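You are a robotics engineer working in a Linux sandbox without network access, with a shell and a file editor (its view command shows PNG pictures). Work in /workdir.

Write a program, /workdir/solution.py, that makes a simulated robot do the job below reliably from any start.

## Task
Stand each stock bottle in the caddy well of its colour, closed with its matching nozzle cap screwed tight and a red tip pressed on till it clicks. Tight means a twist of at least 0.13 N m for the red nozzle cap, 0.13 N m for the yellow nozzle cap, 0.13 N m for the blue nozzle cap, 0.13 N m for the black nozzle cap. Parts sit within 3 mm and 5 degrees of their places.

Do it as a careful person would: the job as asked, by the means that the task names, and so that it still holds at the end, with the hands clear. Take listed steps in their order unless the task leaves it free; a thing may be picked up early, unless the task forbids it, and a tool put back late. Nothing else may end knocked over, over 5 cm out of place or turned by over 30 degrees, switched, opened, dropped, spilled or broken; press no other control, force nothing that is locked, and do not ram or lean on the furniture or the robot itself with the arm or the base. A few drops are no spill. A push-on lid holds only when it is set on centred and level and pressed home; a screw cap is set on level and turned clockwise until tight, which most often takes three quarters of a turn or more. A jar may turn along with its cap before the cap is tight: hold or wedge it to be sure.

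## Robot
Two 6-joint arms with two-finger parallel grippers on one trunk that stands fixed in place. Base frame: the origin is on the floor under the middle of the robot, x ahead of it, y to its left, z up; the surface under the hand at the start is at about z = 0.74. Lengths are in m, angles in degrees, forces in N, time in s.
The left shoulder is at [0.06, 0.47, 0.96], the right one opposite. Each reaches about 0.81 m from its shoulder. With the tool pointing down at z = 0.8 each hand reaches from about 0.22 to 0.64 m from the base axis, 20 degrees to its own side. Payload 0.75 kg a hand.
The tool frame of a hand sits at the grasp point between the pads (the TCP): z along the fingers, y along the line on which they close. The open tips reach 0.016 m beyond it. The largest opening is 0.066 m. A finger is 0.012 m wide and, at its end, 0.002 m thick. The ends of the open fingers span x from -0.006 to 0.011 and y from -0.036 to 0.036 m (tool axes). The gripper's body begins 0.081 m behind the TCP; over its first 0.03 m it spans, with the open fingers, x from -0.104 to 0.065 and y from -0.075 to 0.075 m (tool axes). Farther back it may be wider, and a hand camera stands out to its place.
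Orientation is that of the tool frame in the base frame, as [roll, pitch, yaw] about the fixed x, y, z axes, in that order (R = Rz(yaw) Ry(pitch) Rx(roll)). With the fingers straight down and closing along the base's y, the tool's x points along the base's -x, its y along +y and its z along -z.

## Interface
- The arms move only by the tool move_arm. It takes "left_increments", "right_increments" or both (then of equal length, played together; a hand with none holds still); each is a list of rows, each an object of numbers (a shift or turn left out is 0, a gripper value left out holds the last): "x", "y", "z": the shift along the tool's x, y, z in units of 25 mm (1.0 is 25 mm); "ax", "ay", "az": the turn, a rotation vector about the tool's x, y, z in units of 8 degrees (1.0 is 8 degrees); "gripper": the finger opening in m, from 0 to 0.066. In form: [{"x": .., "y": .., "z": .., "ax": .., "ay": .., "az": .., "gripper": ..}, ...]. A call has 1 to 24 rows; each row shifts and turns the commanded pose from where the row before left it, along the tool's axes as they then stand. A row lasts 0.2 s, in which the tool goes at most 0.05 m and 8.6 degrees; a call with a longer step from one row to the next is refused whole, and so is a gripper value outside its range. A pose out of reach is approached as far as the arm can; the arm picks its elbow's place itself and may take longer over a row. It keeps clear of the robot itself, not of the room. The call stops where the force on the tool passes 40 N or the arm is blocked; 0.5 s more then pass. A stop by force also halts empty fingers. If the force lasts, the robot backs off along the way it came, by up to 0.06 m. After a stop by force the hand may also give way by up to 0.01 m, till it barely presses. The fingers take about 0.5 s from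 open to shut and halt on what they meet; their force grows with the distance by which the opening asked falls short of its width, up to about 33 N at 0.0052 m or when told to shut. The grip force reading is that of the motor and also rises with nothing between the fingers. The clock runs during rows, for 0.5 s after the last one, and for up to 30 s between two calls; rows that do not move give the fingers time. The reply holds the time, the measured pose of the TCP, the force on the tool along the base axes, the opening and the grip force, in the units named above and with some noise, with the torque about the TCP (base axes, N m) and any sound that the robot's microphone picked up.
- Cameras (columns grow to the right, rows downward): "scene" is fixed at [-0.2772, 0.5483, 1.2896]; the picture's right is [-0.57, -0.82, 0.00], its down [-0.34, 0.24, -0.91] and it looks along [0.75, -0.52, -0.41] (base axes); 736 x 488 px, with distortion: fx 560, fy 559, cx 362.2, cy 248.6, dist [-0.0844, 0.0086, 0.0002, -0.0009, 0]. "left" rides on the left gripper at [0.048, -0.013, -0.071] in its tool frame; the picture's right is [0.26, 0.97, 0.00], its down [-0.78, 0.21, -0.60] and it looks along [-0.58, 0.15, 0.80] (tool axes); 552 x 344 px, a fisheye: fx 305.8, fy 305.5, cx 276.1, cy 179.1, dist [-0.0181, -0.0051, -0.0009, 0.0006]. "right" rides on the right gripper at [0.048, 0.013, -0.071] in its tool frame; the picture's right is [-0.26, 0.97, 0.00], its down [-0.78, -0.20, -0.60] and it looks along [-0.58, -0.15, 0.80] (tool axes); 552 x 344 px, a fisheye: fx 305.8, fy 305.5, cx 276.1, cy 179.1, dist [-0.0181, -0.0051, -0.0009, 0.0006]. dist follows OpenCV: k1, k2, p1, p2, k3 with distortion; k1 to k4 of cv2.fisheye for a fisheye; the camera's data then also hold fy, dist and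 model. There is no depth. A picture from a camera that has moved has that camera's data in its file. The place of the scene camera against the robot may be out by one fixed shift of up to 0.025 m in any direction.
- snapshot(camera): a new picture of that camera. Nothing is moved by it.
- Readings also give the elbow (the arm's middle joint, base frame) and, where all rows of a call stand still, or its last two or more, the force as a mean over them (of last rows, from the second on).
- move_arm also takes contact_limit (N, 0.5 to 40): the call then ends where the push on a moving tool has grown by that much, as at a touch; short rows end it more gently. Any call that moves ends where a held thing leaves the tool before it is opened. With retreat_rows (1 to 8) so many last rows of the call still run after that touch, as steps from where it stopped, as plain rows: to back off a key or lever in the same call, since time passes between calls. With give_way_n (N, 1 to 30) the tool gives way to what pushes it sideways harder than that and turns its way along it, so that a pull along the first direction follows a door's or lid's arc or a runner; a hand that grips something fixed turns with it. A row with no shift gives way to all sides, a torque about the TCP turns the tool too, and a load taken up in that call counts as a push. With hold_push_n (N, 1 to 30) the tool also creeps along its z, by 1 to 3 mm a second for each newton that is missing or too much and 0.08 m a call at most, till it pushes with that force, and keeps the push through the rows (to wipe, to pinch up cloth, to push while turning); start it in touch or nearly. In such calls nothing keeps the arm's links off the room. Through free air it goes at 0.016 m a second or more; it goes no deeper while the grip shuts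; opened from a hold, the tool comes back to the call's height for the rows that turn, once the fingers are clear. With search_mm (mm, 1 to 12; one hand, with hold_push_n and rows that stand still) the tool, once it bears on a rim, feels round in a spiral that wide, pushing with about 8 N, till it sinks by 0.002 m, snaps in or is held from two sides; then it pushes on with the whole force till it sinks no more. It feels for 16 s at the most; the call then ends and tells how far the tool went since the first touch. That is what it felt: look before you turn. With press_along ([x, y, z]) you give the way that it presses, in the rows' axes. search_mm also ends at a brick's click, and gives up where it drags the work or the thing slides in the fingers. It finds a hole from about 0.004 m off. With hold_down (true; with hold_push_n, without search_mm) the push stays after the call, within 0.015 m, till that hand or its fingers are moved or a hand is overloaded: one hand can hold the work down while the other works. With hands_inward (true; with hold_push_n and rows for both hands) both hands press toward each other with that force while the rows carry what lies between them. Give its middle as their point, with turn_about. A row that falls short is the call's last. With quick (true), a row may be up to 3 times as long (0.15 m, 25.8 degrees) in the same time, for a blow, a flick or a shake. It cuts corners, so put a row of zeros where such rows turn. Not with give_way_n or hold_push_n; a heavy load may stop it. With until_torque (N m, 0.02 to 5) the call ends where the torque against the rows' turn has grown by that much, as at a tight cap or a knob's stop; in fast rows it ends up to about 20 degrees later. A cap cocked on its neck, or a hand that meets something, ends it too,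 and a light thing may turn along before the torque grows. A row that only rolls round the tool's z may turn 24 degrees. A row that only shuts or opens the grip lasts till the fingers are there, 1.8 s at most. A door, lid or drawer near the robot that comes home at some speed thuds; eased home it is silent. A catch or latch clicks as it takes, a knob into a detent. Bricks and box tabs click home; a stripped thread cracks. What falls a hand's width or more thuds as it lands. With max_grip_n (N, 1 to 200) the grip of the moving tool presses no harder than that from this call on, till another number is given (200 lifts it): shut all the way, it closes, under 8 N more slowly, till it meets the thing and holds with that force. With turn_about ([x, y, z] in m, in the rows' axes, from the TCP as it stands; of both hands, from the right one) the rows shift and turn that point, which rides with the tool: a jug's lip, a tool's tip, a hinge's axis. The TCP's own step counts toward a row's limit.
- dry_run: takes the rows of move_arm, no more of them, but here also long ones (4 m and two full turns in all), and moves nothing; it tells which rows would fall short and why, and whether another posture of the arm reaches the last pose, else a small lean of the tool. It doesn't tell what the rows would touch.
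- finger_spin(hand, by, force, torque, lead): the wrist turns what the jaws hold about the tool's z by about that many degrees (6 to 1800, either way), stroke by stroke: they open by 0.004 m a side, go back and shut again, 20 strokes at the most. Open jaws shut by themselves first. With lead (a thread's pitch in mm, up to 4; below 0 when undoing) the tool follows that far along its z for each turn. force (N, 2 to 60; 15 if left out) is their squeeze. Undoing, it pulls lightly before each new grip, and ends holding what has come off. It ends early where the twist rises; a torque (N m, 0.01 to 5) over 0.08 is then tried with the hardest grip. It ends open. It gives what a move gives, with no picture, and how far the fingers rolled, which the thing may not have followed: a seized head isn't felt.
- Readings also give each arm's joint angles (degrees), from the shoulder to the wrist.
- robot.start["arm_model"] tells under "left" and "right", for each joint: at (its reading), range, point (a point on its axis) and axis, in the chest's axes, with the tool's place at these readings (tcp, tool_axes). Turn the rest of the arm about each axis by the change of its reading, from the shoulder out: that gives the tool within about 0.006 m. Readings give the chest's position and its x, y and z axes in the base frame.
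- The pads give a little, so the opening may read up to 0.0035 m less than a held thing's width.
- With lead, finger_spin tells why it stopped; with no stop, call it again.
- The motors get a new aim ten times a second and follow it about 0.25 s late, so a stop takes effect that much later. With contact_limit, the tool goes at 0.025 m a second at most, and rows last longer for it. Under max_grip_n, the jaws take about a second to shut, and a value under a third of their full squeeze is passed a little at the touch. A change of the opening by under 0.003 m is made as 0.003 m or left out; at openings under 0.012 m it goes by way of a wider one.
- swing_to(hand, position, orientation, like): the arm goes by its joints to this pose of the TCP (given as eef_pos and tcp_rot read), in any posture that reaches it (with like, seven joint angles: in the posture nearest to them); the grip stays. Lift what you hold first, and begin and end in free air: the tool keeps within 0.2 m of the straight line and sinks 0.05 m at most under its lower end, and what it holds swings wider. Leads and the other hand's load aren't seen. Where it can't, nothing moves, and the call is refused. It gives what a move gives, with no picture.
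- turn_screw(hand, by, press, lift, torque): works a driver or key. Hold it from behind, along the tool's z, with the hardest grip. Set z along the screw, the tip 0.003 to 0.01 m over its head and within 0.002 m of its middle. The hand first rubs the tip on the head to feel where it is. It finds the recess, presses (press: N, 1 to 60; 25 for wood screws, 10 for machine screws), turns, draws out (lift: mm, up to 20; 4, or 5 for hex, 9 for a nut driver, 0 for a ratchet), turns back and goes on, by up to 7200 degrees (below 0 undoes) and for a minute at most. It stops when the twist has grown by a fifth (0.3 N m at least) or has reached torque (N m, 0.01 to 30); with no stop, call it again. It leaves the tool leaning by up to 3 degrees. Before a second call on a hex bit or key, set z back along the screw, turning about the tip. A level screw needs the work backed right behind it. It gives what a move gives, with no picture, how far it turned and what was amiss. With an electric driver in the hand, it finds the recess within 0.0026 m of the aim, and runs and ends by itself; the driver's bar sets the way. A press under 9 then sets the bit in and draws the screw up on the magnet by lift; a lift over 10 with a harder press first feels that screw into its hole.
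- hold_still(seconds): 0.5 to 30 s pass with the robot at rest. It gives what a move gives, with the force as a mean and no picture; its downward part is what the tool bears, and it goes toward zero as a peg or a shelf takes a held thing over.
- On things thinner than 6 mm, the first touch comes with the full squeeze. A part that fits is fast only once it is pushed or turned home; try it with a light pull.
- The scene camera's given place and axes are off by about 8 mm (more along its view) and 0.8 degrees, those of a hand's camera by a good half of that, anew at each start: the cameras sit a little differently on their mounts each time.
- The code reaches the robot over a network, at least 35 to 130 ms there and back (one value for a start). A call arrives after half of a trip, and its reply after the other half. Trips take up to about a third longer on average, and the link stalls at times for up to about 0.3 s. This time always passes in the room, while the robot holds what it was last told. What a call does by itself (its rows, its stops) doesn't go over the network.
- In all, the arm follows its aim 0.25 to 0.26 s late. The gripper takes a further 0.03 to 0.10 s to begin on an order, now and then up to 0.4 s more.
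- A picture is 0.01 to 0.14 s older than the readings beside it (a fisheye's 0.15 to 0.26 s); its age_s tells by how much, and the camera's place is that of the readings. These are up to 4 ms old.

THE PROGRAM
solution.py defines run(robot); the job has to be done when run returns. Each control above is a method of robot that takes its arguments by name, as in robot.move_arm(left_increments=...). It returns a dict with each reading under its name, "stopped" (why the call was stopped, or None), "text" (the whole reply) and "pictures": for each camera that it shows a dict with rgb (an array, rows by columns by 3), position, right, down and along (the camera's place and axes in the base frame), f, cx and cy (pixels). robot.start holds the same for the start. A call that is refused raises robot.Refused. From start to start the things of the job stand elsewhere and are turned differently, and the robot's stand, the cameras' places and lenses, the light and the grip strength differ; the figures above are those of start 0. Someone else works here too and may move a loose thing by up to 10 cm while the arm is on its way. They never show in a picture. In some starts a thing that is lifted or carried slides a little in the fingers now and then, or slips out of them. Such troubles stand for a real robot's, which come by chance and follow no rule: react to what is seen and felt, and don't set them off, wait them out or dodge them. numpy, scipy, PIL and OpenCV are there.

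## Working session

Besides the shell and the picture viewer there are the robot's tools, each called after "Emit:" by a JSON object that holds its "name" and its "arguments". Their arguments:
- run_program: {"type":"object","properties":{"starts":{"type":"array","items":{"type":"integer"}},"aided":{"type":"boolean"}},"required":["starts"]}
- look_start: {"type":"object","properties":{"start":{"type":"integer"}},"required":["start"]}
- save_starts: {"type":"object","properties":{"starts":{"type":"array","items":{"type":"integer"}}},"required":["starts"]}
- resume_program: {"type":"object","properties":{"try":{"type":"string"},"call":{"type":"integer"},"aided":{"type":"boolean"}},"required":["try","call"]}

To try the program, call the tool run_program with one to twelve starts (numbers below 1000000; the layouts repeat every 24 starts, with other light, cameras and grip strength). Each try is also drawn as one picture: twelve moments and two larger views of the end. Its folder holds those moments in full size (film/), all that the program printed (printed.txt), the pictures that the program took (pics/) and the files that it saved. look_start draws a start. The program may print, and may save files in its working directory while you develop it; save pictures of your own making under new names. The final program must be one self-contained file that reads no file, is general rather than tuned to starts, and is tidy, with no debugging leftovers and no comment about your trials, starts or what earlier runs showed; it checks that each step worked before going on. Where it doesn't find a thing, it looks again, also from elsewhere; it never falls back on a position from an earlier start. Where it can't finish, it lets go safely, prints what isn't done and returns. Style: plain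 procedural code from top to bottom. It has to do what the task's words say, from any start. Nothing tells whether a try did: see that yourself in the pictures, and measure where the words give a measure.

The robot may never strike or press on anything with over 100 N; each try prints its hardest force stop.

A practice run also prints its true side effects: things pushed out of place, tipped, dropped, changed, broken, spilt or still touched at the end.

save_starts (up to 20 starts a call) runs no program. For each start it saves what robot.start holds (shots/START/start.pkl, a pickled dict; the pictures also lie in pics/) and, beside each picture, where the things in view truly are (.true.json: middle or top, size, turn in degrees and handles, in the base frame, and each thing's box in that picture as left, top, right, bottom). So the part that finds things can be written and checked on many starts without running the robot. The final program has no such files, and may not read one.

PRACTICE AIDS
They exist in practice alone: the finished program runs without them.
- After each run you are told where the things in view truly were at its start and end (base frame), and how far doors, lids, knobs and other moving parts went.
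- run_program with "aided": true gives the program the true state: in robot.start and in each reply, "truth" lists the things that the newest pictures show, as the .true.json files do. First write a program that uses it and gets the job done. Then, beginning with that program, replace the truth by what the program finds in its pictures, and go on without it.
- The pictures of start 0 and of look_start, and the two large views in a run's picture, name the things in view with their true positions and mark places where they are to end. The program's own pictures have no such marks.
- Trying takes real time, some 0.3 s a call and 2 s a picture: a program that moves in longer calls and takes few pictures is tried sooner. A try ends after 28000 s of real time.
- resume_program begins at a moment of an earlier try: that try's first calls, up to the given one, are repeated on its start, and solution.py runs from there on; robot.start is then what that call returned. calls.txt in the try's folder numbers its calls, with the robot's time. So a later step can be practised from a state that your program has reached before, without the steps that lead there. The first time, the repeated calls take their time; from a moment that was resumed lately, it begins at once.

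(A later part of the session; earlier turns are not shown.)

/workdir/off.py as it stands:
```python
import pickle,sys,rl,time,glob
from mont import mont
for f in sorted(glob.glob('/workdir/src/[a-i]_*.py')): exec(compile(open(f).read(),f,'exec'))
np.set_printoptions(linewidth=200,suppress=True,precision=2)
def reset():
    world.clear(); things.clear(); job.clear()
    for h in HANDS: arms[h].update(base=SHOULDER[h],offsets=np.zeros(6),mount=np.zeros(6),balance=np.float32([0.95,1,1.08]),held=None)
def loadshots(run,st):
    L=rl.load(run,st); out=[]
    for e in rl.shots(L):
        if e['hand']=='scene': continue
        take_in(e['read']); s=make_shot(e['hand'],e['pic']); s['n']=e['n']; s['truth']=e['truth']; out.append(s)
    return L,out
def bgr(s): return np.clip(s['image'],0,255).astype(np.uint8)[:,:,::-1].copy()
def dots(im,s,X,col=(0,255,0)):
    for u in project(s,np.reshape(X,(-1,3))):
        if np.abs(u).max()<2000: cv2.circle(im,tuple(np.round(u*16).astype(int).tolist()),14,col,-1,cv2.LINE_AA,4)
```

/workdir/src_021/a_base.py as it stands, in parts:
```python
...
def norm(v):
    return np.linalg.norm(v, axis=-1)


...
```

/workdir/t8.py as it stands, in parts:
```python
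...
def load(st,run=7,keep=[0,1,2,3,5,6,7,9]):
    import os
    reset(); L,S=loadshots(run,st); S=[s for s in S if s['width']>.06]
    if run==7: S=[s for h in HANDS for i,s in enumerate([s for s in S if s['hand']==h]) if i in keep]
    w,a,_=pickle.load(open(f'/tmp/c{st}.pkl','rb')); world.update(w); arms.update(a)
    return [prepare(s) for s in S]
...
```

```bash
cd /workdir; cat /tmp/bash_jobs.1000/a5fa68b0c57a/stdout | tail -50; cat /tmp/bash_jobs.1000/a5fa68b0c57a/stderr | tail; ls /tmp/hs_*; cat t51.py
```

```text
/tmp/hs_19_123.pkl
/tmp/hs_19_126.pkl
/tmp/hs_19_128.pkl
/tmp/hs_19_129.pkl
/tmp/hs_19_132.pkl
/tmp/hs_19_140.pkl
/tmp/hs_19_142.pkl
/tmp/hs_19_143.pkl
/tmp/hs_21_122.pkl
/tmp/hs_21_148.pkl
/tmp/hs_21_149.pkl
/tmp/hs_21_154.pkl
/tmp/hs_21_155.pkl
/tmp/hs_21_157.pkl
/tmp/hs_21_159.pkl
/tmp/hs_21_160.pkl
/tmp/hs_21_161.pkl
/tmp/hs_21_162.pkl
/tmp/hs_21_163.pkl
/tmp/hs_21_165.pkl
/tmp/hs_19_123.pkl
/tmp/hs_19_126.pkl
/tmp/hs_19_128.pkl
/tmp/hs_19_129.pkl
/tmp/hs_19_132.pkl
/tmp/hs_19_140.pkl
/tmp/hs_19_142.pkl
/tmp/hs_19_143.pkl
/tmp/hs_21_122.pkl
/tmp/hs_21_148.pkl
/tmp/hs_21_149.pkl
/tmp/hs_21_154.pkl
/tmp/hs_21_155.pkl
/tmp/hs_21_157.pkl
/tmp/hs_21_159.pkl
/tmp/hs_21_160.pkl
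/tmp/hs_21_161.pkl
/tmp/hs_21_162.pkl
/tmp/hs_21_163.pkl
/tmp/hs_21_165.pkl
# perturbed has_slid replay; dumps all hypotheses: t51.py RUN:ST..
from dv import *
import off,re
rng=np.random.default_rng(0); H=[]; ff=off.fit_in_fingers
def spy(*a):
    f=ff(*a); H.append((f['evidence'],f['match'],f['shown'],middle(f),f['axis'])); return f
off.fit_in_fingers=spy
for a in sys.argv[1:]:
    run,st=map(int,a.split(':')); r=Run(run,st); D=[]
    for e in r.states:
        if e[2]['fn']!='line_up' and e[2]['fn']!='side_shots': continue
        if e[2]['fn']=='side_shots':
            restore(e[2]['state']); h=[h for h in HANDS if arms[h]['lifted']][0]
            if arms[h]['held']['kind']!='bottle': continue
            ns=[e[0]]+[n for n in range(e[0]+1,e[0]+7) if r.by[n][1]=='snapshot'][:1]
            if r.by[ns[0]][1]!='snapshot': continue
        else: ns=e[2]['shots']
        if len(ns)<2: continue
        restore(e[2]['state']); S=[r.shot(n) for n in ns]; take_in(r.reading(ns[0])); h=S[0]['hand']; t=arms[h]['held']; p,R=tool_pose(h); ref=dict(t)
        rad=RADIUS[t['kind']]
        for slide,ang in ((0,0),(rng.choice([-1,1])*rng.uniform(.3,.9)*rad,rng.choice([0,1])*rng.uniform(-35,35))):
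            at,ax=shifted((ref['p']+slide*ref['axis'],ref['axis']),np.r_[0,0,0,ang*DEG*R[:,1]],p+R@[.0034,0,.01])
            put(t,at,ax); note_grip(h,t); H.clear(); m0=middle(t); has_slid(h,S); D.append(dict(st=st,n=ns,kind=t['kind'],colour=t['colour'],slide=slide,ang=ang,ref=(middle(ref),ref['axis']),start=(m0,ax),H=list(H)))
    pickle.dump(D,open('/tmp/hs_%d_%d.pkl'%(run,st),'wb'))
```

```bash
cd /workdir; cat src/g_look.py
```

```text
# ---------------------------------------------------------------- looking round

# Places and tool angles from which the left hand looks over the table; the right hand takes their mirror images.
SURVEY = ((0.22, 0.16, 1.01, -10, 20, 10), (0.49, 0.43, 1.04, -20, 50, -170), (0.51, 0.04, 1.01, -20, 40, -120),
          (0.56, 0.34, 1.1, -80, 50, 130), (0.28, 0.0, 1.03, -80, 0, -100), (0.39, 0.43, 1.02, -100, 50, -130),
          (0.46, 0.38, 1.03, -40, -10, 70), (0.32, 0.0, 1.01, 0, 60, -120))
parts = [dict(kind=kind, colour="red" if kind == "tip" else colour, number=4 * i + k,
              riders=[], done=False, turned=0, troubles=0, vain_searches=0)
         for i, kind in enumerate(PROFILE) for k, colour in enumerate(COLOURS)]


def known(part):
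    return len(other_things(part)) < len(things)


def loose_parts(*kinds):
    """The parts of these kinds that are not fixed on another part."""
    riding = [rider["number"] for part in parts for rider, _ in part["riders"]]
    return [part for part in parts if part["kind"] in kinds and part["number"] not in riding]


def look(hand):
    return prepare(take_shot(hand))


def survey(poses, shift=0.0):
    shots = []
    for hand, side in zip(HANDS, (1, -1)):
        park(other_hand(hand))
        set_fingers(hand, OPEN)
        for x, y, z, heading, lean, spin in poses:
            q = inverse(arms[hand]["base"], np.array([x - shift, side * (y - shift), z]), tool_axes(side * heading, lean, side * spin))
            if arm_gaps(hand, q, OPEN).min() > 0.01:
                travel(hand, q)
                shots.append(take_shot(hand))
    park("right")
    return shots


def fit_caddy(shots, spread, reaches):
    """The caddy's pose moved to where its edges are in the shots, and the share of the edges that agree then."""
    before, total, clears = world["caddy"], np.zeros(6), [shot["clear"].copy() for shot in shots]
    for shot, clear in zip(shots, clears):
        for thing in things:
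            if thing["kind"] == "bottle":
                blot(clear, shot, hull_points(thing), 3)
    for reach in reaches:
        origin = world["caddy"][0]
        J, miss, weight = map(np.concatenate, zip(*[caddy_misses(shot, reach, origin, clear) for shot, clear in zip(shots, clears)]))
        change = robust_step(J, miss, weight, np.array(spread), -total, reach)
        total += change
        world["caddy"] = shifted(world["caddy"], change, origin)
    pose, world["caddy"] = world["caddy"], before
    return pose, np.sum((weight > 0.3) & (np.abs(miss - J @ change) < 1.5)) / (np.sum(weight >= 0) + 5)


def find_caddy(shots):
    """Fits the caddy where it was or, failing that, where one of the shots shows it; the bottles in it go along."""
    spread, reaches, fits = [0.01, 0.01, 0.002, 0.05, 0.05, 0.1], (14, 10, 6, 4, 3, 2), []
    for start in itertools.chain([world["caddy"]], (sight_caddy(shot)[1] for shot in shots)):
        if start is not None and not any(share > 0.6 for _, share in fits):
            world["caddy"] = start
            fits.append(fit_caddy(shots, spread, reaches))
    world["caddy"] = max(fits, key=lambda entry: entry[1])[0]
    for bottle in loose_parts("bottle"):
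        if bottle["done"]:
            put(bottle, *well_floor(bottle["colour"]))


def absent(part, shots):
    """Whether the shots clearly show that a part is not in its place."""
    seen = fit(part, views_of(part, shots), [0.002] * 3 + [0.01] * 3, slack=0.004)
    return seen["shown"] > 40 and seen["match"] < 0.4


def check_done(shots):
    """Takes back what the shots do not bear out: a bottle in its well, the tip on it."""
    for bottle in loose_parts("bottle"):
        if bottle["done"] and absent(bottle, shots):
            bottle["done"] = False
        elif bottle["done"] and absent(family(bottle)[2], shots):
            things[:] = other_things(family(bottle)[2])
            bottle["done"], family(bottle)[1]["riders"] = False, []


def note_found(part, found):
    put(part, found["p"], found["axis"])
    if not known(part):
        things.extend(family(part))


def take_stock(shots):
    """Checks the known parts against the shots and searches them for the others.

    The first round is lenient, since parts that are not yet known may hide each other; the second goes strip by strip.
    """
    for least, strips in ((0.5, 1), (0.6, 4)):
        centres = [(0.48, ((k + 0.5) / strips - 0.5) * 1.12) for k in range(strips)]
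        for part in loose_parts(*PROFILE):
            if known(part) and not part["done"]:
                seen = best_fit(part, shots, 0.004)
                if plausible(seen, least):
                    note_found(part, seen)
                else:
                    things[:] = other_things(*family(part))
        for part in loose_parts(*PROFILE):
            found = None if known(part) else search(part, shots, centres, (0.3, 0.56 / strips), least)
            if found:
                note_found(part, found)


def seek(part):
    """Looks for a missing part from close by, spot after spot, beginning where it was last. Tells whether it is found."""
    if part["vain_searches"] >= 2:
        return False
    spots = np.array([[x, y, BOARD_Z] for x in (0.33, 0.48, 0.63, 0.76) for y in np.arange(-3, 4) * 0.15])
    last = part.get("p", np.array([0.45, {"bottle": 0.3, "cap": -0.3, "tip": 0}[part["kind"]], BOARD_Z]))
    shots = []
    for spot in spots[np.argsort(norm(spots - last))]:
        hand = min(HANDS, key=lambda side: norm(spot - SHOULDER[side]) + bool(arms[side]["held"]))
        park(other_hand(hand))
        set_fingers(hand, OPEN)
        across = unit(np.cross(spot - SHOULDER[hand], EZ))
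        for wanted in ([EZ], [0.8 * EZ + across, 0.8 * EZ - across]):
            q = plan_view(hand, spot, (), (0.28, 0.34), wanted)
            if q is not None and arm_gaps(hand, q, OPEN).min() > 0.005 and find_way(hand, joints(hand), q) is not None:
                travel(hand, q)
                shots.append(look(hand))
        found = search(part, shots, [spot], (0.14, 0.14)) if len(shots) > 1 else None
        if found:
            note_found(part, found)
            return True
    part["vain_searches"] += 1
    return False


def confirm(thing, shots):
    """Fits a part that rests where it is believed to be; one that is hidden is left as it is."""
    seen = refit(thing, shots)
    if not is_flat(thing):
        seen = likelier(seen, refit(levelled(seen), shots))
    if thing["kind"] == "tip" and abs(seen["axis"][2]) < 0.7:
        other = refit(turned_round(seen), shots)
        seen = other if other["evidence"] > seen["evidence"] + 8 else seen
    if seen["shown"] > 15 and seen["match"] < 0.45:
        lose(thing, "is not where it was")
    if seen["shown"] > 15:
        seen = rested(seen)
        put(thing, seen["p"], seen["axis"])


def grip_spread(thing):
    """How far a part may shift and turn in the fingers, along the tool's axes."""
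    play = 0.001 + 0.1 * RADIUS[thing["kind"]]
    return [play, 0.0015, play, 0.015, 0.1, 0.015]


def note_grip(hand, seen):
    p, R = tool_pose(hand)
    arms[hand]["grip"] = (seen["p"] - p) @ R, seen["axis"] @ R
    put(arms[hand]["held"], seen["p"], seen["axis"])


def fit_in_fingers(hand, thing, shots, slack=0.006):
    return fit(thing, views_of(thing, shots), grip_spread(thing), tool_pose(hand)[1], slack)


def check_grip(hand, shots):
    """Measures how the held part sits in the fingers."""
    seen = fit_in_fingers(hand, arms[hand]["held"], shots)
    if seen["shown"] > 15 and seen["match"] > 0.4:
        note_grip(hand, seen)


def has_slid(hand, shots):
    """Tries how the held part may have slid or swung in the fingers. Notes it and tells so if the shots bear that out."""
    thing, (p, R) = arms[hand]["held"], tool_pose(hand)
    step, pivot = 0.5 * RADIUS[thing["kind"]], p + R @ [0.0034, 0, 0.01]
    best = fit_in_fingers(hand, thing, shots)
    lead = best["evidence"] + 6
    for angle, along, across in itertools.product(range(-60, 61, 15), range(-2, 3), range(-1, 2)):
        at, axis = shifted((thing["p"], thing["axis"]), np.r_[0, 0, 0, angle * DEG * R[:, 1]], pivot)
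        at = at + step * (along * axis + 0.8 * across * np.cross(axis, R[:, 1]))
        seen = fit_in_fingers(hand, dict(thing, p=at, axis=axis), shots, 0.6 * step)
        merit = seen["evidence"] - abs(angle) / 10 - abs(along) - abs(across)
        if merit > lead and seen["match"] > 0.55:
            best, lead = seen, merit
    slid = best["match"] > 0.4 and (norm(middle(best) - middle(thing)) > 0.005 or angle_between(best["axis"], thing["axis"]) > 12 * DEG)
    if slid:
        note_grip(hand, best)
    return slid


def fit_pair(hand, pair, poses, shots, change):
    """Fits the held part and the part that it goes on at once; a shot by the other hand shifts as a whole.

    change is the first guess of how both have moved from poses and how that shot is shifted. Gives the evidence, the poses and the shots.
    """
    spread = np.r_[grip_spread(pair[0]), 0.006, 0.006, 0.002, [0.004] * 3, [0.003] * 3]
    axes, total, fitted = np.eye(15), 0, poses
    axes[:6, :6] = np.kron(np.eye(2), tool_pose(hand)[1])
    for slack in (0.004, 0.003, 0.003, 0.002, 0.001, 0, 0, 0):
        total = total + change
        fitted = [shifted(pose, move, pose[0] + pose[1] * BODY[part["kind"]] / 2) for part, pose, move in zip(pair, fitted, (axes @ change)[:12].reshape(2, 6))]
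        blocks, moved = [], [dict(shot, at=shot["at"] + total[12:] * (shot["hand"] != hand)) for shot in shots]
        for part, pose in zip(pair, fitted):
            put(part, *pose)
        for shot in moved:
            shot["clear"] = clear_view(shot)
            for k, part in enumerate(pair):
                reach = reach_for(part, shot, slack)
                own, miss, weight, _, contrast, _ = thing_misses(part, shot, view_of(part, shot), reach)
                J = np.zeros((len(own), 15))
                J[:, 6 * k:6 * k + 6], J[:, 12:] = own, -own[:, :3] * (shot["hand"] != hand)
                blocks.append((J @ axes, miss, weight, contrast))
        J, miss, weight, contrast = map(np.concatenate, zip(*blocks))
        change = robust_step(J, miss, weight, np.hypot(spread, 0.7 * total), -total, reach)
    met = np.clip(weight / 0.5, 0, 1) * np.exp(-0.5 * (miss / 1.3) ** 2)
    return np.sum((met + contrast - 0.6)[weight >= 0]) - 2 * np.sum(np.log1p(0.5 * (total / spread) ** 2)), fitted, moved


def line_up(hand, base, shots):
    """Measures the held part against the part that it goes on. Tells whether that one is seen in its place."""
    pair = arms[hand]["held"], base
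    poses, ray = [(part["p"], part["axis"]) for part in pair], unit(middle(pair[0]) - shots[0]["at"])
    guesses = [np.r_[step * ray @ tool_pose(hand)[1], np.zeros(12)] for step in (0, 0.004, -0.004, -0.008, -0.012, -0.016)]
    guesses += [np.r_[np.zeros(6), shift, np.zeros(6)] for shift in 0.008 * ring_directions(6)]
    if len(shots) > 1:
        guesses += [np.r_[np.zeros(12), shift] for shift in 0.0045 * ring_directions(6) @ shots[1]["axes"].T]
    _, poses, shots = max((fit_pair(hand, pair, poses, shots, guess) for guess in guesses), key=lambda entry: entry[0])
    for part, pose in zip(pair, poses):
        put(part, *pose)
    note_grip(hand, pair[0])
    return fit(base, views_of(base, shots), [1e-5] * 6, slack=0)["match"] > 0.45


def line_up_with_well(hand, shots):
    """Fits the caddy and then the held bottle; a shot by the other hand is shifted to agree on the caddy."""
    pose, share = fit_caddy(shots, [0.004, 0.004, 0.001, 0.005, 0.005, 0.02], (10, 7, 5, 3, 2))
    require(share > 0.6, "the caddy is not where it was")
    world["caddy"] = pose
    for shot in shots[1:]:
        shot["at"] = shot["at"] + pose[0] - fit_caddy([shot], [0.001] * 3 + [1e-5] * 3, (4, 3, 2))[0][0]
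    check_grip(hand, shots)


def uncovering_shot(hand, shot):
    """The shot, or a new one from a little aside if the held cap hides the bottle under it."""
    held, (p, R) = arms[hand]["held"], tool_pose(hand)
    if held["kind"] != "cap" or angle_between(shot["at"] - middle(held), EZ) > 24 * DEG:
        return shot
    for step in (0.035, 0.025, -0.035):
        at = p + step * unit(shot["axes"][:, 1] * [1, 1, 0])
        q = inverse(arms[hand]["base"], at, R, joints(hand))
        if np.isfinite(posture_cost(q)) and arm_gaps(hand, q, arms[hand]["width"], [held]).min() > 0.004:
            glide(hand, at, R)
            return look(hand)
    return shot


def side_shots(hand, point, left_out):
    """A shot of a point by the other hand, across the view of this hand's camera, if there is such a view.

    A finger would hide a tip from the side, so that is seen from higher up and from beyond the fingers' ends.
    """
    helper, (p, R) = other_hand(hand), tool_pose(hand)
    ray = unit((point - p - R @ [0.048, 0, -0.071]) * [1, 1, 0])
    slant = 0.75 * ray + 0.8 * EZ if arms[hand]["held"]["kind"] == "tip" else 0.35 * EZ
    q = plan_view(helper, point, left_out, (0.17, 0.22, 0.28, 0.35), [slant + side * np.cross(ray, EZ) for side in (1, -1)])
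    if q is None or find_way(helper, joints(helper), q) is None:
        return []
    set_fingers(helper, OPEN)
    travel(helper, q)
    shot = look(helper)
    park(helper)
    return [shot]
```

```bash
cd /workdir; cat src/h_handle.py src/i_job.py
```

```text
# ---------------------------------------------------------------- picking up and setting down

EASY = 9.0
# The openings that are read when a part is well between the fingers.
GRIPPED = {"bottle": (0.0472, 0.0529), "cap": (0.0345, 0.0392), "tip": (0.01055, 0.0131)}


def grasp(thing, hands, goal=None, rows=None):
    """Shuts the fingers of the best hand on a part, after a look from close by. Gives the hand."""
    job["handled"] = thing
    for _ in range(3):
        plan = plan_grasp(thing, hands, goal, rows)
        require(np.isfinite(plan["cost"]), f"there is no way to take the {name(thing)}")
        hand, p, R = plan["hand"], plan["p"], plan["R"]
        park(other_hand(hand))
        set_fingers(hand, plan["opening"])
        travel(hand, inverse(arms[hand]["base"], p - BACK_OFF * R[:, 2], R))
        before = dict(thing)
        confirm(thing, [look(hand)])
        if norm(middle(thing) - middle(before)) < 0.005 and angle_between(thing["axis"], before["axis"]) < 10 * DEG:
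            break
    change = turn_onto(before["axis"], thing["axis"])
    p, R = thing["p"] + change @ (p - before["p"]), change @ R
    short = p - (0.016 + RADIUS[thing["kind"]] - plan["depth"]) * R[:, 2]
    glide(hand, short, R)
    settle(hand, short, R, 0.0014)
    require(not glide(hand, p, R, 0.2)["stopped"], f"the fingers meet something at the {name(thing)}")
    settle(hand, p, R, 0.0008 + 0.02 * RADIUS[thing["kind"]])
    shut_on(hand, thing, plan["opening"])
    return hand


def shut_on(hand, thing, opening):
    arm, (narrowest, widest) = arms[hand], GRIPPED[thing["kind"]]
    set_fingers(hand, 0)
    if not narrowest - 0.0003 * min(thing["troubles"], 2) < arm["width"] < widest:
        let_go(hand, opening)
        raise RuntimeError(f"the fingers have missed the {name(thing)}")
    p, R = tool_pose(hand)
    grip = (thing["p"] - p) @ R * [1, 0, 1] + 0.0003 * EY, unit(thing["axis"] @ R * [1, 0, 1])
    arm.update(held=thing, grip=grip, opening=opening, lifted=False)
    put(thing, p + R @ grip[0], R @ grip[1])


def let_go(hand, opening=None):
    """Opens the fingers and draws them back."""
    arms[hand].update(held=None, lifted=False)
    ease(hand)
    p, R = tool_pose(hand)
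    set_fingers(hand, opening or arms[hand]["opening"])
    back = inverse(arms[hand]["base"], p + 0.002 * EZ - np.linspace(0, BACK_OFF, 10)[:, None] * R[:, 2], R, joints(hand))
    back = back[np.isfinite(back).all(1)]
    if len(back):
        follow(hand, paced(hand, back, 0.3))


def pick_up(thing, hands, goal):
    hand = grasp(thing, hands, goal)
    p, R = tool_pose(hand)
    arms[hand].update(lifted=True, tries=0)
    glide(hand, p + LIFT * EZ, R, 0.3)
    return hand


def plan_carry(hand, p, axis, rise):
    """The cost of bringing the held part to a place, if need be a little short of it, and the joint angles at the way in."""
    arm = arms[hand]
    for spare in (0.0, 0.1, 0.25):
        cost, at, R = rate_grips(hand, arm["held"], [arm["grip"]], arm["opening"], p + spare * rise, axis, (1 - spare) * rise, family(arm["held"]))
        if np.isfinite(cost[0]):
            break
    return cost[0] + 30 * spare, inverse(arm["base"], at[0] + (1 - spare) * rise, R[0])


def carry_over(hand, p, axis, rise, below=()):
    """Brings the held part to the beginning of its way in and measures its seat in the fingers there. Gives the shots of both hands."""
    thing = arms[hand]["held"]
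    for _ in range(3):
        cost, q = plan_carry(hand, p, axis, rise)
        require(np.isfinite(cost), f"there is no way to put the {name(thing)} in its place")
        travel(hand, q)
        shots = [uncovering_shot(hand, look(hand)) if below else look(hand)]
        shots += side_shots(hand, (p + rise + thing["p"]) / 2, [*below, *family(thing)])
        if not has_slid(hand, shots):
            check_grip(hand, shots[:1])
            break
    return shots


def pose_for(hand, p, axis):
    """The tool pose next to the present one that has the held part at p and axis."""
    grip, R = arms[hand]["grip"], tool_pose(hand)[1]
    R = turn_onto(R @ grip[1], axis) @ R
    return p - R @ grip[0], R


def come_near(hand, p, R, way):
    """Comes to rest exactly at the distance way before a pose, moving along it last."""
    glide(hand, p + way + 0.005 * unit(way), R, 0.4)
    glide(hand, p + way, R, 0.2)
    settle(hand, p + way, R)


def bear_down(hand, p, R, axis, depths, forces):
    """Goes down along an axis through these heights over the pose, then presses there with these forces. Gives the height reached."""
    press(hand, [(p + depth * axis, R, 0 * axis) for depth in depths] + [(p, R, -force * axis) for force in forces])
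    return (tool_pose(hand)[0] - p) @ axis


def set_down(hand, p, axis):
    """Leaves the held part at a place; measures it once more if it does not meet the ground at the expected height."""
    thing = arms[hand]["held"]
    for last_try in (False, True):
        carry_over(hand, p, axis, 0.03 * EZ)
        at, R = pose_for(hand, p, axis)
        come_near(hand, at, R, 0.005 * EZ)
        height = bear_down(hand, at, R, EZ, (0.003, 0.001), (1, 2.5, 2.5) if thing["kind"] == "bottle" else (0, 0.5))
        if abs(height) < 0.005 or last_try:
            break
        glide(hand, at + 0.03 * EZ, R, 0.3)
    let_go(hand)
    put(thing, p, axis)


def free_spots(thing, radius):
    """Level places with that much room round them and none of the parts but this one; the roomiest in the middle first, or on its side if it needs much."""
    spots = table_grid(0.015, 0).reshape(-1, 3)
    spots[:, 2] = ground(spots)
    spots = spots[(np.abs(beyond_edge("board", BOARD_HALF, spots)) > radius + 0.004) & (spots[:, 0] > world["board"][0][0] - 0.18 + radius)]
    room = gaps(spots[:, None] + 0.02 * EZ, radius, family(thing), floor=False).min(1)
    handy = [0.34, -0.06, TABLE_Z] if radius < 0.05 else [0.42, np.sign(thing["p"][1]) * 0.35, TABLE_Z]
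    cost = 3 * norm(spots - handy) - 8 * np.minimum(room, 0.06)
    return spots[room > 0.012][np.argsort(cost[room > 0.012])]


def resting_poses(thing, tilts=None):
    """Places and axes in which a part could be left, the handiest first; a tip lies and the others stand, unless tilts are given."""
    kind, poses = thing["kind"], []
    tilts = np.array(tilts or [93 * (kind == "tip")]) * DEG
    axes = np.vstack([np.sin(tilt) * ring_directions(8 if np.sin(tilt) > 0.1 else 1) + np.cos(tilt) * EZ for tilt in tilts])
    spots = free_spots(thing, RADIUS[kind] + 0.001 + 0.4 * length(thing) * np.sin(tilts).max())
    while len(spots) and len(poses) < 32:
        poses += [(spots[0] + resting_height(kind, axis) * EZ - axis * BODY[kind] / 2, axis) for axis in axes]
        spots = spots[norm(spots - spots[0]) > 0.05]
    return poses


def lay_aside(hand):
    """Puts a part that is in the air down at a free place, if need be in a way that it will topple from."""
    thing = arms[hand]["held"]
    for tilts in (None, (0, 45, 90, 135, 180)):
        poses = resting_poses(thing, tilts)
        costs = [plan_carry(hand, p, axis, 0.03 * EZ)[0] + 0.05 * rank for rank, (p, axis) in enumerate(poses)]
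        if min(costs, default=np.inf) < 3 * EASY:
            break
    require(np.isfinite(costs).any(), f"there is no place to put the {name(thing)} down")
    set_down(hand, *poses[np.argmin(costs)])


def lay_handier(thing, hands, goal, limit):
    """Moves a part to where it can be taken for its goal at a cost under the limit. Tells whether there is such a place."""
    best = limit, None
    for p, axis in resting_poses(thing, [90] if thing["kind"] == "bottle" and thing["axis"][2] < 0.7 else None):
        cost = plan_grasp(dict(thing, p=p, axis=axis), hands, goal)["cost"]
        if cost < best[0]:
            best = min(best, (max(cost, plan_grasp(thing, HANDS, (p, axis, 0.03 * EZ))["cost"]), (p, axis)), key=lambda entry: entry[0])
        if best[0] < EASY:
            break
    if best[1]:
        set_down(pick_up(thing, HANDS, (*best[1], 0.03 * EZ)), *best[1])
    return best[1] is not None


def make_ready(thing, hands, goal):
    """Lays a part anew if it is hard to take for its goal as it lies."""
    cost = plan_grasp(thing, hands, goal)["cost"]
    if cost > 1.5 * EASY:
        lay_handier(thing, hands, goal, cost - 3)


# ---------------------------------------------------------------- the job

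# Heights of a part over its seat: where it is lined up, where it meets the rim, and down to where it feels for the way in.
HOVER = {"bottle": WELL_DEPTH + 0.02, "cap": 0.025, "tip": 0.024}
RIM = {"bottle": WELL_DEPTH, "cap": 0.0055, "tip": 0.0135}
PROBE = {"bottle": WELL_DEPTH - 0.012, "cap": 0.0, "tip": 0.004}
# The twist as read, which holds the wrist's friction besides the 0.13 N m that are asked for.
TIGHT = 0.24
FIRST_SPIN, LAST_SPIN = -160, 155
HOLDS = np.array([(height, angle, 0, 0.004, 0.065, 0) for height, angle in ((0.07, -80), (0.08, -80), (0.075, -70), (0.09, -85), (0.07, 80), (0.08, 80))])


def seat(kind, bottle):
    """Place, axis and way in of a cap or tip on a bottle, or of the bottle in its well."""
    p, axis = well_floor(bottle["colour"]) if kind == "bottle" else (along_axis(bottle, CAP_SET if kind == "cap" else CAP_TIGHT + TIP_HOME), EZ)
    return p, axis, HOVER[kind] * axis


def aim(hand, bottle):
    """Carries the held part over its seat and lines it up by both cameras. Gives the tool's pose at the seat."""
    part = arms[hand]["held"]
    shots = carry_over(hand, *seat(part["kind"], bottle), family(bottle))
    if part is bottle:
        line_up_with_well(hand, shots)
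    else:
        base, height = family(bottle)[-1], CAP_TIGHT * len(bottle["riders"])
        if not line_up(hand, base, shots):
            lose(bottle, "is not where it was")
        put(bottle, along_axis(base, -height), base["axis"])
    return pose_for(hand, *seat(part["kind"], bottle)[:2])


def enter(hand, bottle):
    """Lowers the held part past the rim of its seat, feeling round for the way in. Gives the tool's pose at the seat."""
    kind = arms[hand]["held"]["kind"]
    axis, rim, probe = seat(kind, bottle)[1], RIM[kind], PROBE[kind]
    depths, forces = [*np.linspace(rim + 0.002, probe, 6), probe], (2, 5, 5) if kind == "cap" else ()
    for radius in (0.0015, 0.003):
        p, R = aim(hand, bottle)
        for shift in np.vstack([np.zeros(3), radius * ring_directions(6)]):
            come_near(hand, p + shift, R, (rim + 0.004) * axis)
            if bear_down(hand, p + shift, R, axis, depths, forces) < 0.58 * rim + 0.42 * probe:
                return p + shift, R
        glide(hand, p + HOVER[kind] * axis, R, 0.3)
    raise RuntimeError(f"the {name(arms[hand]['held'])} does not go into its place")


def screwing_pose(cap_base, spin):
    """The right hand's pose on a cap, with its last joint at spin degrees."""
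    heading = np.arctan2(*(cap_base - arms["right"]["base"])[1::-1]) / DEG
    return cap_base + 0.018 * EZ, tool_axes(heading, 0, spin)


def stands(bottle):
    return bottle["axis"][2] > 0.999 and abs(bottle["p"][2] - ground(bottle["p"])) < 0.004


def working_cost(bottle):
    """How hard it is to hold a bottle with the left hand where it stands while the right one turns its cap."""
    q = inverse(arms["right"]["base"], *screwing_pose(along_axis(bottle, CAP_SET + 0.04), 0))
    cost = 2 * posture_cost(q) if stands(bottle) and np.isfinite(q).all() else np.inf
    return cost + plan_grasp(bottle, ["left"], rows=HOLDS)["cost"] if np.isfinite(cost) else np.inf


def plan_station(bottle):
    """The cost and the place of the best spot to bring a bottle to for its cap."""
    spots, plans = free_spots(bottle, RADIUS["bottle"])[:120], []
    costs = np.array([working_cost(dict(bottle, p=spot, axis=EZ)) for spot in spots]) + 0.01 * np.arange(len(spots))
    while np.isfinite(costs).any() and len(plans) < 4 and not any(cost < 2 * EASY for cost, _ in plans):
        spot = spots[costs.argmin()]
        plans.append((costs.min() + plan_grasp(bottle, HANDS, (spot, EZ, 0.03 * EZ))["cost"], spot))
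        costs[norm(spots - spot) < 0.05] = np.inf
    return min(plans, key=lambda entry: entry[0], default=(np.inf, None))


def bring_to_station(bottle):
    spot = plan_station(bottle)[1]
    require(spot is not None, f"there is no room for the {name(bottle)} between the hands")
    make_ready(bottle, HANDS, (spot, EZ, 0.03 * EZ))
    set_down(pick_up(bottle, HANDS, (spot, EZ, 0.03 * EZ)), spot, EZ)


def set_cap_on(bottle, cap):
    make_ready(cap, HANDS, seat("cap", bottle))
    hand = pick_up(cap, HANDS, seat("cap", bottle))
    enter(hand, bottle)
    let_go(hand)
    put(cap, along_axis(bottle, CAP_SET), EZ)
    cap["turned"] = 0


def spin_read():
    return joints("right")[5] / DEG


def twist():
    return np.mean([wait(0.5)["right_torque"][2] for _ in range(3)])


def take_cap(cap):
    """Winds the open right hand back and shuts it on the cap, pressing down."""
    p, R = screwing_pose(cap["p"], FIRST_SPIN)
    follow("right", paced("right", np.linspace(joints("right"), inverse(arms["right"]["base"], p + 0.008 * EZ, R), 30), 1))
    glide("right", p, R, 0.2)
    settle("right", p, R)
    set_fingers("right", 0)
    require(abs(arms["right"]["width"] - 2 * RADIUS["cap"]) < 0.004, f"the fingers have missed the {name(cap)}")
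    bear_down("right", p, R, EZ, (), (2.5, 5))


def spin_cap(cap, by, force, **options):
    """Turns the right hand on the cap by so many degrees, following the thread."""
    first = spin_read()
    turns = np.linspace(0, by, int(abs(by) / 8) + 2)[1:]
    press("right", [(*screwing_pose(cap["p"] - EZ * PITCH * angle / 360, first + angle), -force * EZ) for angle in turns], **options)
    cap["p"] = cap["p"] - EZ * PITCH * (spin_read() - first) / 360
    cap["turned"] += spin_read() - first


def stroke(cap):
    """Turns the cap as far as the wrist goes, or until the twist stays high. Tells whether it is tight."""
    for _ in range(8):
        if spin_read() < LAST_SPIN - 10:
            spin_cap(cap, min(110, LAST_SPIN - spin_read()), 5, until_torque=0.2)
            if job["reply"]["stopped"] or job["reply"]["right_torque"][2] > 0.17:
                for _ in range(4):
                    spin_cap(cap, min(4.5, LAST_SPIN + 10 - spin_read()), 2)
                    if twist() > TIGHT:
                        return True
    return False


def screw_tight(cap):
    p, R = screwing_pose(cap["p"], FIRST_SPIN)
    set_fingers("right", 0.054)
    travel("right", inverse(arms["right"]["base"], p + 0.04 * EZ, R))
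    seen = refit(cap, [look("right")])
    if seen["match"] < 0.4:
        lose(cap, "does not sit on the neck")
    cap["p"] = np.r_[seen["p"][:2], cap["p"][2]]
    for _ in range(4):
        take_cap(cap)
        tight = stroke(cap)
        cocked = tight and cap["turned"] < 200 and cap["troubles"] < 2
        if cocked:
            spin_cap(cap, max(FIRST_SPIN - 8 - spin_read(), -cap["turned"] - 8), 0)
        if tight:
            let_go("right", 0.054)
            require(not cocked, f"the {name(cap)} has jammed on the neck")
            return
        ease("right")
        set_fingers("right", 0.054)
    raise RuntimeError(f"the {name(cap)} turns without getting tight")


def sits_on(cap, bottle):
    offset = cap["p"] - bottle["p"]
    return norm(offset[:2]) < 0.005 and 0.148 < offset[2] < 0.16 and angle_between(cap["axis"], bottle["axis"]) < 7 * DEG


def close_bottle(bottle):
    """Sets the cap on, and screws it tight while the left hand holds the bottle."""
    cap = parts[bottle["number"] + len(COLOURS)]
    require(known(cap) or seek(cap), f"the {name(cap)} is nowhere to be seen")
    if not sits_on(cap, bottle):
        if working_cost(bottle) > EASY:
            bring_to_station(bottle)
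        set_cap_on(bottle, cap)
    grasp(bottle, ["left"], rows=HOLDS)
    put(cap, np.r_[along_axis(bottle, CAP_SET)[:2], cap["p"][2]], EZ)
    job["handled"] = cap
    screw_tight(cap)
    bottle["riders"] = [(cap, CAP_TIGHT)]
    let_go("left")
    put(bottle, np.r_[bottle["p"][:2], ground(bottle["p"])], EZ)


def distance_to_wells(part):
    return min(norm((well_floor(colour)[0] - middle(part))[:2]) for colour in COLOURS)


def choose_tip(goal):
    """Of the tips that are easy to take, the one that the filled wells would hem in most; else the least hard one."""
    tips = loose_parts("tip")
    require(any(map(known, tips)) or seek(tips[0]), "no tip is to be seen")
    tips = [tip for tip in tips if known(tip)]
    costs = [min(plan_grasp(tip, HANDS, goal)["cost"], 2 * EASY + plan_grasp(tip, HANDS)["cost"]) for tip in tips]
    return tips[np.argmin([max(cost, EASY) + 40 * min(distance_to_wells(tip), 0.15) + 5 * tip["troubles"] for tip, cost in zip(tips, costs)])]


def clicked():
    return "snap" in job["heard"] or "click" in job["heard"]


def press_home(hand, bottle, forces):
    """Sets the held tip over the nozzle and presses harder until it clicks; else lifts it off again. Tells whether it has clicked."""
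    job["heard"] = ""
    p, R = enter(hand, bottle)
    for force in forces:
        if not clicked():
            bear_down(hand, p, R, EZ, (), (force - 3, force, force))
    ease(hand)
    if not clicked():
        glide(hand, p + HOVER["tip"] * EZ, R, 0.3)
    return clicked()


def press_tip_on(bottle):
    if working_cost(bottle) == np.inf:
        bring_to_station(bottle)
    tip = choose_tip(seat("tip", bottle))
    make_ready(tip, HANDS, seat("tip", bottle))
    hand = pick_up(tip, HANDS, seat("tip", bottle))
    require(press_home(hand, bottle, (6, 11, 16)) or press_home(hand, bottle, (6, 11, 16, 22)), "the tip has not clicked")
    family(bottle)[1]["riders"] = [(tip, TIP_HOME)]
    let_go(hand)
    put(bottle, np.r_[bottle["p"][:2], ground(bottle["p"])], EZ)


def near_well(bottle):
    """The loose caps and tips that the bottle may stand in the way of once it is in its well."""
    floor = well_floor(bottle["colour"])[0]
    return [part for part in loose_parts("cap", "tip") if known(part) and norm((middle(part) - floor)[:2]) < 0.15]


def clear_round_well(bottle):
    """Moves away the small parts that could not be taken any more once the bottle stands in its well."""
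    for part in near_well(bottle):
        place = bottle["p"], bottle["axis"]
        put(bottle, *well_floor(bottle["colour"]))
        cost = plan_grasp(part, HANDS)["cost"]
        put(bottle, *place)
        if cost > EASY:
            lay_handier(part, HANDS, None, cost - 2)


def in_well(bottle):
    floor, axis = well_floor(bottle["colour"])
    return norm(bottle["p"] - floor) < 0.004 and angle_between(bottle["axis"], axis) < 5 * DEG


def stand_in_well(bottle):
    clear_round_well(bottle)
    make_ready(bottle, HANDS, seat("bottle", bottle))
    hand = pick_up(bottle, HANDS, seat("bottle", bottle))
    p, R = enter(hand, bottle)
    floor, axis = well_floor(bottle["colour"])
    arms[hand]["lifted"] = False
    height = bear_down(hand, p, R, axis, np.linspace(WELL_DEPTH - 0.013, 0, 7), (2, 4, 4))
    let_go(hand)
    put(bottle, floor, axis)
    if height > 0.008:
        lose(bottle, "does not reach the floor of its well")


def next_bottle(bottles):
    """A bottle that is begun, else the easiest to fetch; later come those that gave trouble, and those whose well is by a part that is hemmed in."""
    costs = [0 if bottle["riders"] or working_cost(bottle) < EASY else min(plan_station(bottle)[0], 300) for bottle in bottles]
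    for k, bottle in enumerate(bottles):
        floor = well_floor(bottle["colour"])[0]
        hemmed_in = [part for part in near_well(bottle) if not bottle["riders"] and plan_grasp(part, HANDS)["cost"] == np.inf]
        costs[k] += 400 * (bottle["troubles"] // 4) + sum(100 - 400 * norm((middle(part) - floor)[:2]) for part in hemmed_in)
    return bottles[np.argmin(costs)]


def finish(bottle):
    if not bottle["riders"]:
        close_bottle(bottle)
    if len(family(bottle)) < 3:
        press_tip_on(bottle)
    if not in_well(bottle):
        stand_in_well(bottle)
    bottle["done"] = True


def find_bottles():
    for bottle in loose_parts("bottle"):
        if not known(bottle) and bottle["number"] not in job["gone"] and not seek(bottle):
            job["gone"].append(bottle["number"])


def withdraw(hand):
    lift_clear(hand)
    park(hand)


def free_hands():
    """Lets go of what stands by itself, puts down what is in the air, and withdraws both hands."""
    for hand in HANDS[::-1]:
        arm = arms[hand]
        if not arm["lifted"]:
            if arm["held"] or job["reply"][hand + "_gripper_force"] > 5:
                let_go(hand, min(arm["width"] + 0.012, OPEN))
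            withdraw(hand)
    for hand in HANDS:
        if arms[hand]["lifted"]:
            arms[hand]["tries"] += 1
            if arms[hand]["tries"] > 3:
                let_go(hand)
            else:
                find_bottles()
                park(other_hand(hand))
                lay_aside(hand)
            withdraw(hand)


def get_bearings():
    """Surveys the table, from other places too if need be, until the arms agree on where caddy and board are."""
    shots = []
    for shift in (0.0, 0.03, -0.02):
        world.clear()
        shots += survey(SURVEY, shift)
        if calibrate(shots):
            return shots
    raise RuntimeError("caddy and board are not found")


def undisturbed():
    """Whether a glance by each hand shows every part in its place."""
    shots = [prepare(shot) for shot in survey(SURVEY[3:4])]
    return not any(absent(thing, shots) for thing in things)


def work(shots):
    """Finishes bottle after bottle. Looks over the whole table after any trouble and at the end."""
    for _ in range(40):
        bottle = job["handled"] = None
        try:
            if shots is None:
                free_hands()
                shots = [prepare(shot) for shot in survey(SURVEY)]
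                find_caddy(shots)
                check_done(shots)
            if shots:
                take_stock(shots)
            find_bottles()
            left = [part for part in loose_parts("bottle") if known(part) and not part["done"] and part["troubles"] < 10]
            if not left:
                return
            bottle = next_bottle(left)
            finish(bottle)
            free_hands()
            shots = [] if len(left) > 1 and undisturbed() else None
        except (RuntimeError, ValueError, job["robot"].Refused) as trouble:
            print(f"Trouble: {trouble}.")
            shots = None
            for part in parts:
                part["troubles"] += part is bottle or part is job["handled"]


def run(robot):
    job.update(robot=robot, gone=[])
    take_in(robot.start)
    try:
        work(get_bearings())
        free_hands()
    except (RuntimeError, ValueError, robot.Refused) as trouble:
        print(f"Given up: {trouble}.")
    for bottle in loose_parts("bottle"):
        if not bottle["done"]:
            print(f"Not done: the {name(bottle)}.")
```

```bash
cd /workdir; cat > t52.py <<'E'
import pickle,glob,itertools,numpy as np,sys
D=[]
for f in sorted(glob.glob('/tmp/hs_*.pkl')):
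    for d in pickle.load(open(f,'rb')): d['f']=f[8:-4]; D.append(d)
idx=list(itertools.product(range(-60,61,15),range(-2,3),range(-1,2)))
def ang(a,b): return np.degrees(np.arccos(np.clip(a@b,-1,1)))
def decide(d,lead0,apen,spen,mm=.55):
    H=d['H']; best=H[0]; lead=best[0]+lead0
    for (a,al,ac),h in zip(idx,H[1:]):
        m=h[0]-abs(a)/apen-spen*(abs(al)+abs(ac))
        if m>lead and h[1]>mm: best,lead=h,m
    return best
if __name__=='__main__':
  print(len(D))
  for lead0,apen,spen in ((6,10,1),(10,10,1),(10,5,1),(15,5,1),(20,5,1)):
    print('lead',lead0,apen,spen)
    for kind in ('bottle','cap','tip'):
        U=[d for d in D if d['kind']==kind and d['slide']==0]; P=[d for d in D if d['kind']==kind and d['slide']!=0]
        fp=0;big=0
        for d in U:
            b=decide(d,lead0,apen,spen); ds=np.linalg.norm(b[3]-d['start'][0]); da=ang(b[4],d['start'][1])
            if b[1]>.4 and (ds>.005 or da>12): fp+=1; big+=(ds>.008 or da>12)
        bad=0;miss=0
        for d in P:
            b=decide(d,lead0,apen,spen); ds=np.linalg.norm(b[3]-d['ref'][0]); da=ang(b[4],d['ref'][1])
            if ds>.006 or da>12: bad+=1
        print('  ',kind,'unpert',len(U),'fp',fp,'big',big,'pert',len(P),'bad',bad)
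E
./py t52.py
```

```text
482
lead 6 10 1
   bottle unpert 79 fp 0 big 0 pert 79 bad 0
   cap unpert 80 fp 1 big 1 pert 80 bad 2
   tip unpert 82 fp 6 big 5 pert 82 bad 8
lead 10 10 1
   bottle unpert 79 fp 0 big 0 pert 79 bad 0
   cap unpert 80 fp 0 big 0 pert 80 bad 2
   tip unpert 82 fp 4 big 3 pert 82 bad 9
lead 10 5 1
   bottle unpert 79 fp 0 big 0 pert 79 bad 0
   cap unpert 80 fp 0 big 0 pert 80 bad 2
   tip unpert 82 fp 3 big 2 pert 82 bad 11
lead 15 5 1
   bottle unpert 79 fp 0 big 0 pert 79 bad 0
   cap unpert 80 fp 0 big 0 pert 80 bad 5
   tip unpert 82 fp 2 big 1 pert 82 bad 11
lead 20 5 1
   bottle unpert 79 fp 0 big 0 pert 79 bad 1
   cap unpert 80 fp 0 big 0 pert 80 bad 8
   tip unpert 82 fp 2 big 1 pert 82 bad 16
```

```bash
cd /workdir; cat > t53.py <<'E'
from t52 import *
for kind in ('cap','tip'):
  for d in D:
    if d['kind']!=kind: continue
    b=decide(d,10,10,1); h0=d['H'][0]
    ds=np.linalg.norm(b[3]-d['ref'][0]); da=ang(b[4],d['ref'][1])
    ds0=np.linalg.norm(b[3]-d['start'][0]); da0=ang(b[4],d['start'][1])
    if (d['slide']==0 and b[1]>.4 and (ds0>.005 or da0>12)) or (d['slide']!=0 and (ds>.006 or da>12)):
        print(d['f'],d['n'],kind,d['colour'],'slide %.1f ang %.0f'%(d['slide']*1e3,d['ang']),'| H0 ev %.1f m %.2f sh %d'%h0[:3],'| best ev %.1f m %.2f sh %d'%b[:3],'off ref %.1f %.0f'%(ds*1e3,da),np.round((b[3]-d['ref'][0])*1e3,1),'ref axis',np.round(d['ref'][1],2))
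E
./py t53.py
```

```text
19_123 [715, 719] cap blue slide 11.2 ang 34 | H0 ev 41.5 m 0.54 sh 86 | best ev 71.4 m 0.79 sh 86 off ref 2.4 19 [1.8 1.1 1.2] ref axis [-0.    0.01  1.  ]
21_163 [90, 94] cap yellow slide 15.9 ang -0 | H0 ev 21.8 m 0.33 sh 47 | best ev 61.9 m 0.80 sh 81 off ref 1.7 15 [-0.6 -0.2 -1.6] ref axis [0.01 0.01 1.  ]
19_128 [170, 174] tip red slide -3.0 ang 19 | H0 ev 64.9 m 0.74 sh 94 | best ev 64.9 m 0.74 sh 94 off ref 1.4 14 [-0.9 -1.1  0.1] ref axis [-0.  0.  1.]
19_140 [524, 529] tip red slide -4.9 ang 34 | H0 ev 62.6 m 0.84 sh 65 | best ev 62.6 m 0.84 sh 65 off ref 1.8 29 [-1.5  0.8  0.5] ref axis [-0.01  0.01  1.  ]
19_142 [401, 405] tip red slide 4.0 ang -32 | H0 ev 24.8 m 0.42 sh 62 | best ev 54.1 m 0.62 sh 83 off ref 3.7 14 [3.4 1.1 0.8] ref axis [-0.02 -0.05  1.  ]
19_142 [442, 446] tip red slide 0.0 ang 0 | H0 ev 18.9 m 0.47 sh 94 | best ev 43.8 m 0.57 sh 81 off ref 0.4 23 [ 0.  -0.4  0.3] ref axis [ 0.05 -0.05  1.  ]
19_142 [442, 446] tip red slide -4.0 ang 23 | H0 ev 42.2 m 0.56 sh 83 | best ev 42.2 m 0.56 sh 83 off ref 0.5 24 [-0.  -0.3  0.3] ref axis [ 0.05 -0.05  1.  ]
19_142 [727, 731] tip red slide 0.0 ang 0 | H0 ev 58.1 m 0.55 sh 94 | best ev 71.3 m 0.62 sh 100 off ref 2.3 18 [-1.6  1.4  1. ] ref axis [ 0.03 -0.06  1.  ]
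21_122 [425, 429] tip red slide 0.0 ang 0 | H0 ev 38.5 m 0.61 sh 57 | best ev 38.5 m 0.61 sh 57 off ref 5.2 8 [-3.9  2.8 -2. ] ref axis [-0.01  0.    1.  ]
21_122 [425, 429] tip red slide 5.2 ang 0 | H0 ev -31.1 m 0.08 sh 66 | best ev 27.8 m 0.78 sh 45 off ref 5.0 18 [ 0.1  4.9 -0.4] ref axis [-0.01  0.    1.  ]
21_122 [624, 628] tip red slide -1.9 ang 19 | H0 ev 49.7 m 0.68 sh 85 | best ev 49.7 m 0.68 sh 85 off ref 0.2 18 [0.1 0.1 0.1] ref axis [-0.04 -0.06  1.  ]
21_154 [381, 385] tip red slide 0.0 ang 0 | H0 ev 35.1 m 0.75 sh 80 | best ev 49.4 m 0.68 sh 58 off ref 4.0 13 [-2.6  3.1  0.2] ref axis [ 0.04 -0.08  1.  ]
21_154 [381, 385] tip red slide -5.0 ang 0 | H0 ev 32.0 m 0.67 sh 83 | best ev 49.5 m 0.67 sh 59 off ref 4.1 13 [-2.6  3.1  0.2] ref axis [ 0.04 -0.08  1.  ]
21_154 [558, 562] tip red slide 2.7 ang -31 | H0 ev 45.7 m 0.66 sh 83 | best ev 45.7 m 0.66 sh 83 off ref 1.7 28 [-0.3  1.6  0.2] ref axis [-0.02  0.05  1.  ]
21_162 [176, 180] tip red slide -4.5 ang -23 | H0 ev 42.9 m 0.72 sh 64 | best ev 42.9 m 0.72 sh 64 off ref 2.9 22 [-1.  -0.8 -2.6] ref axis [-0.04 -0.05  1.  ]
```

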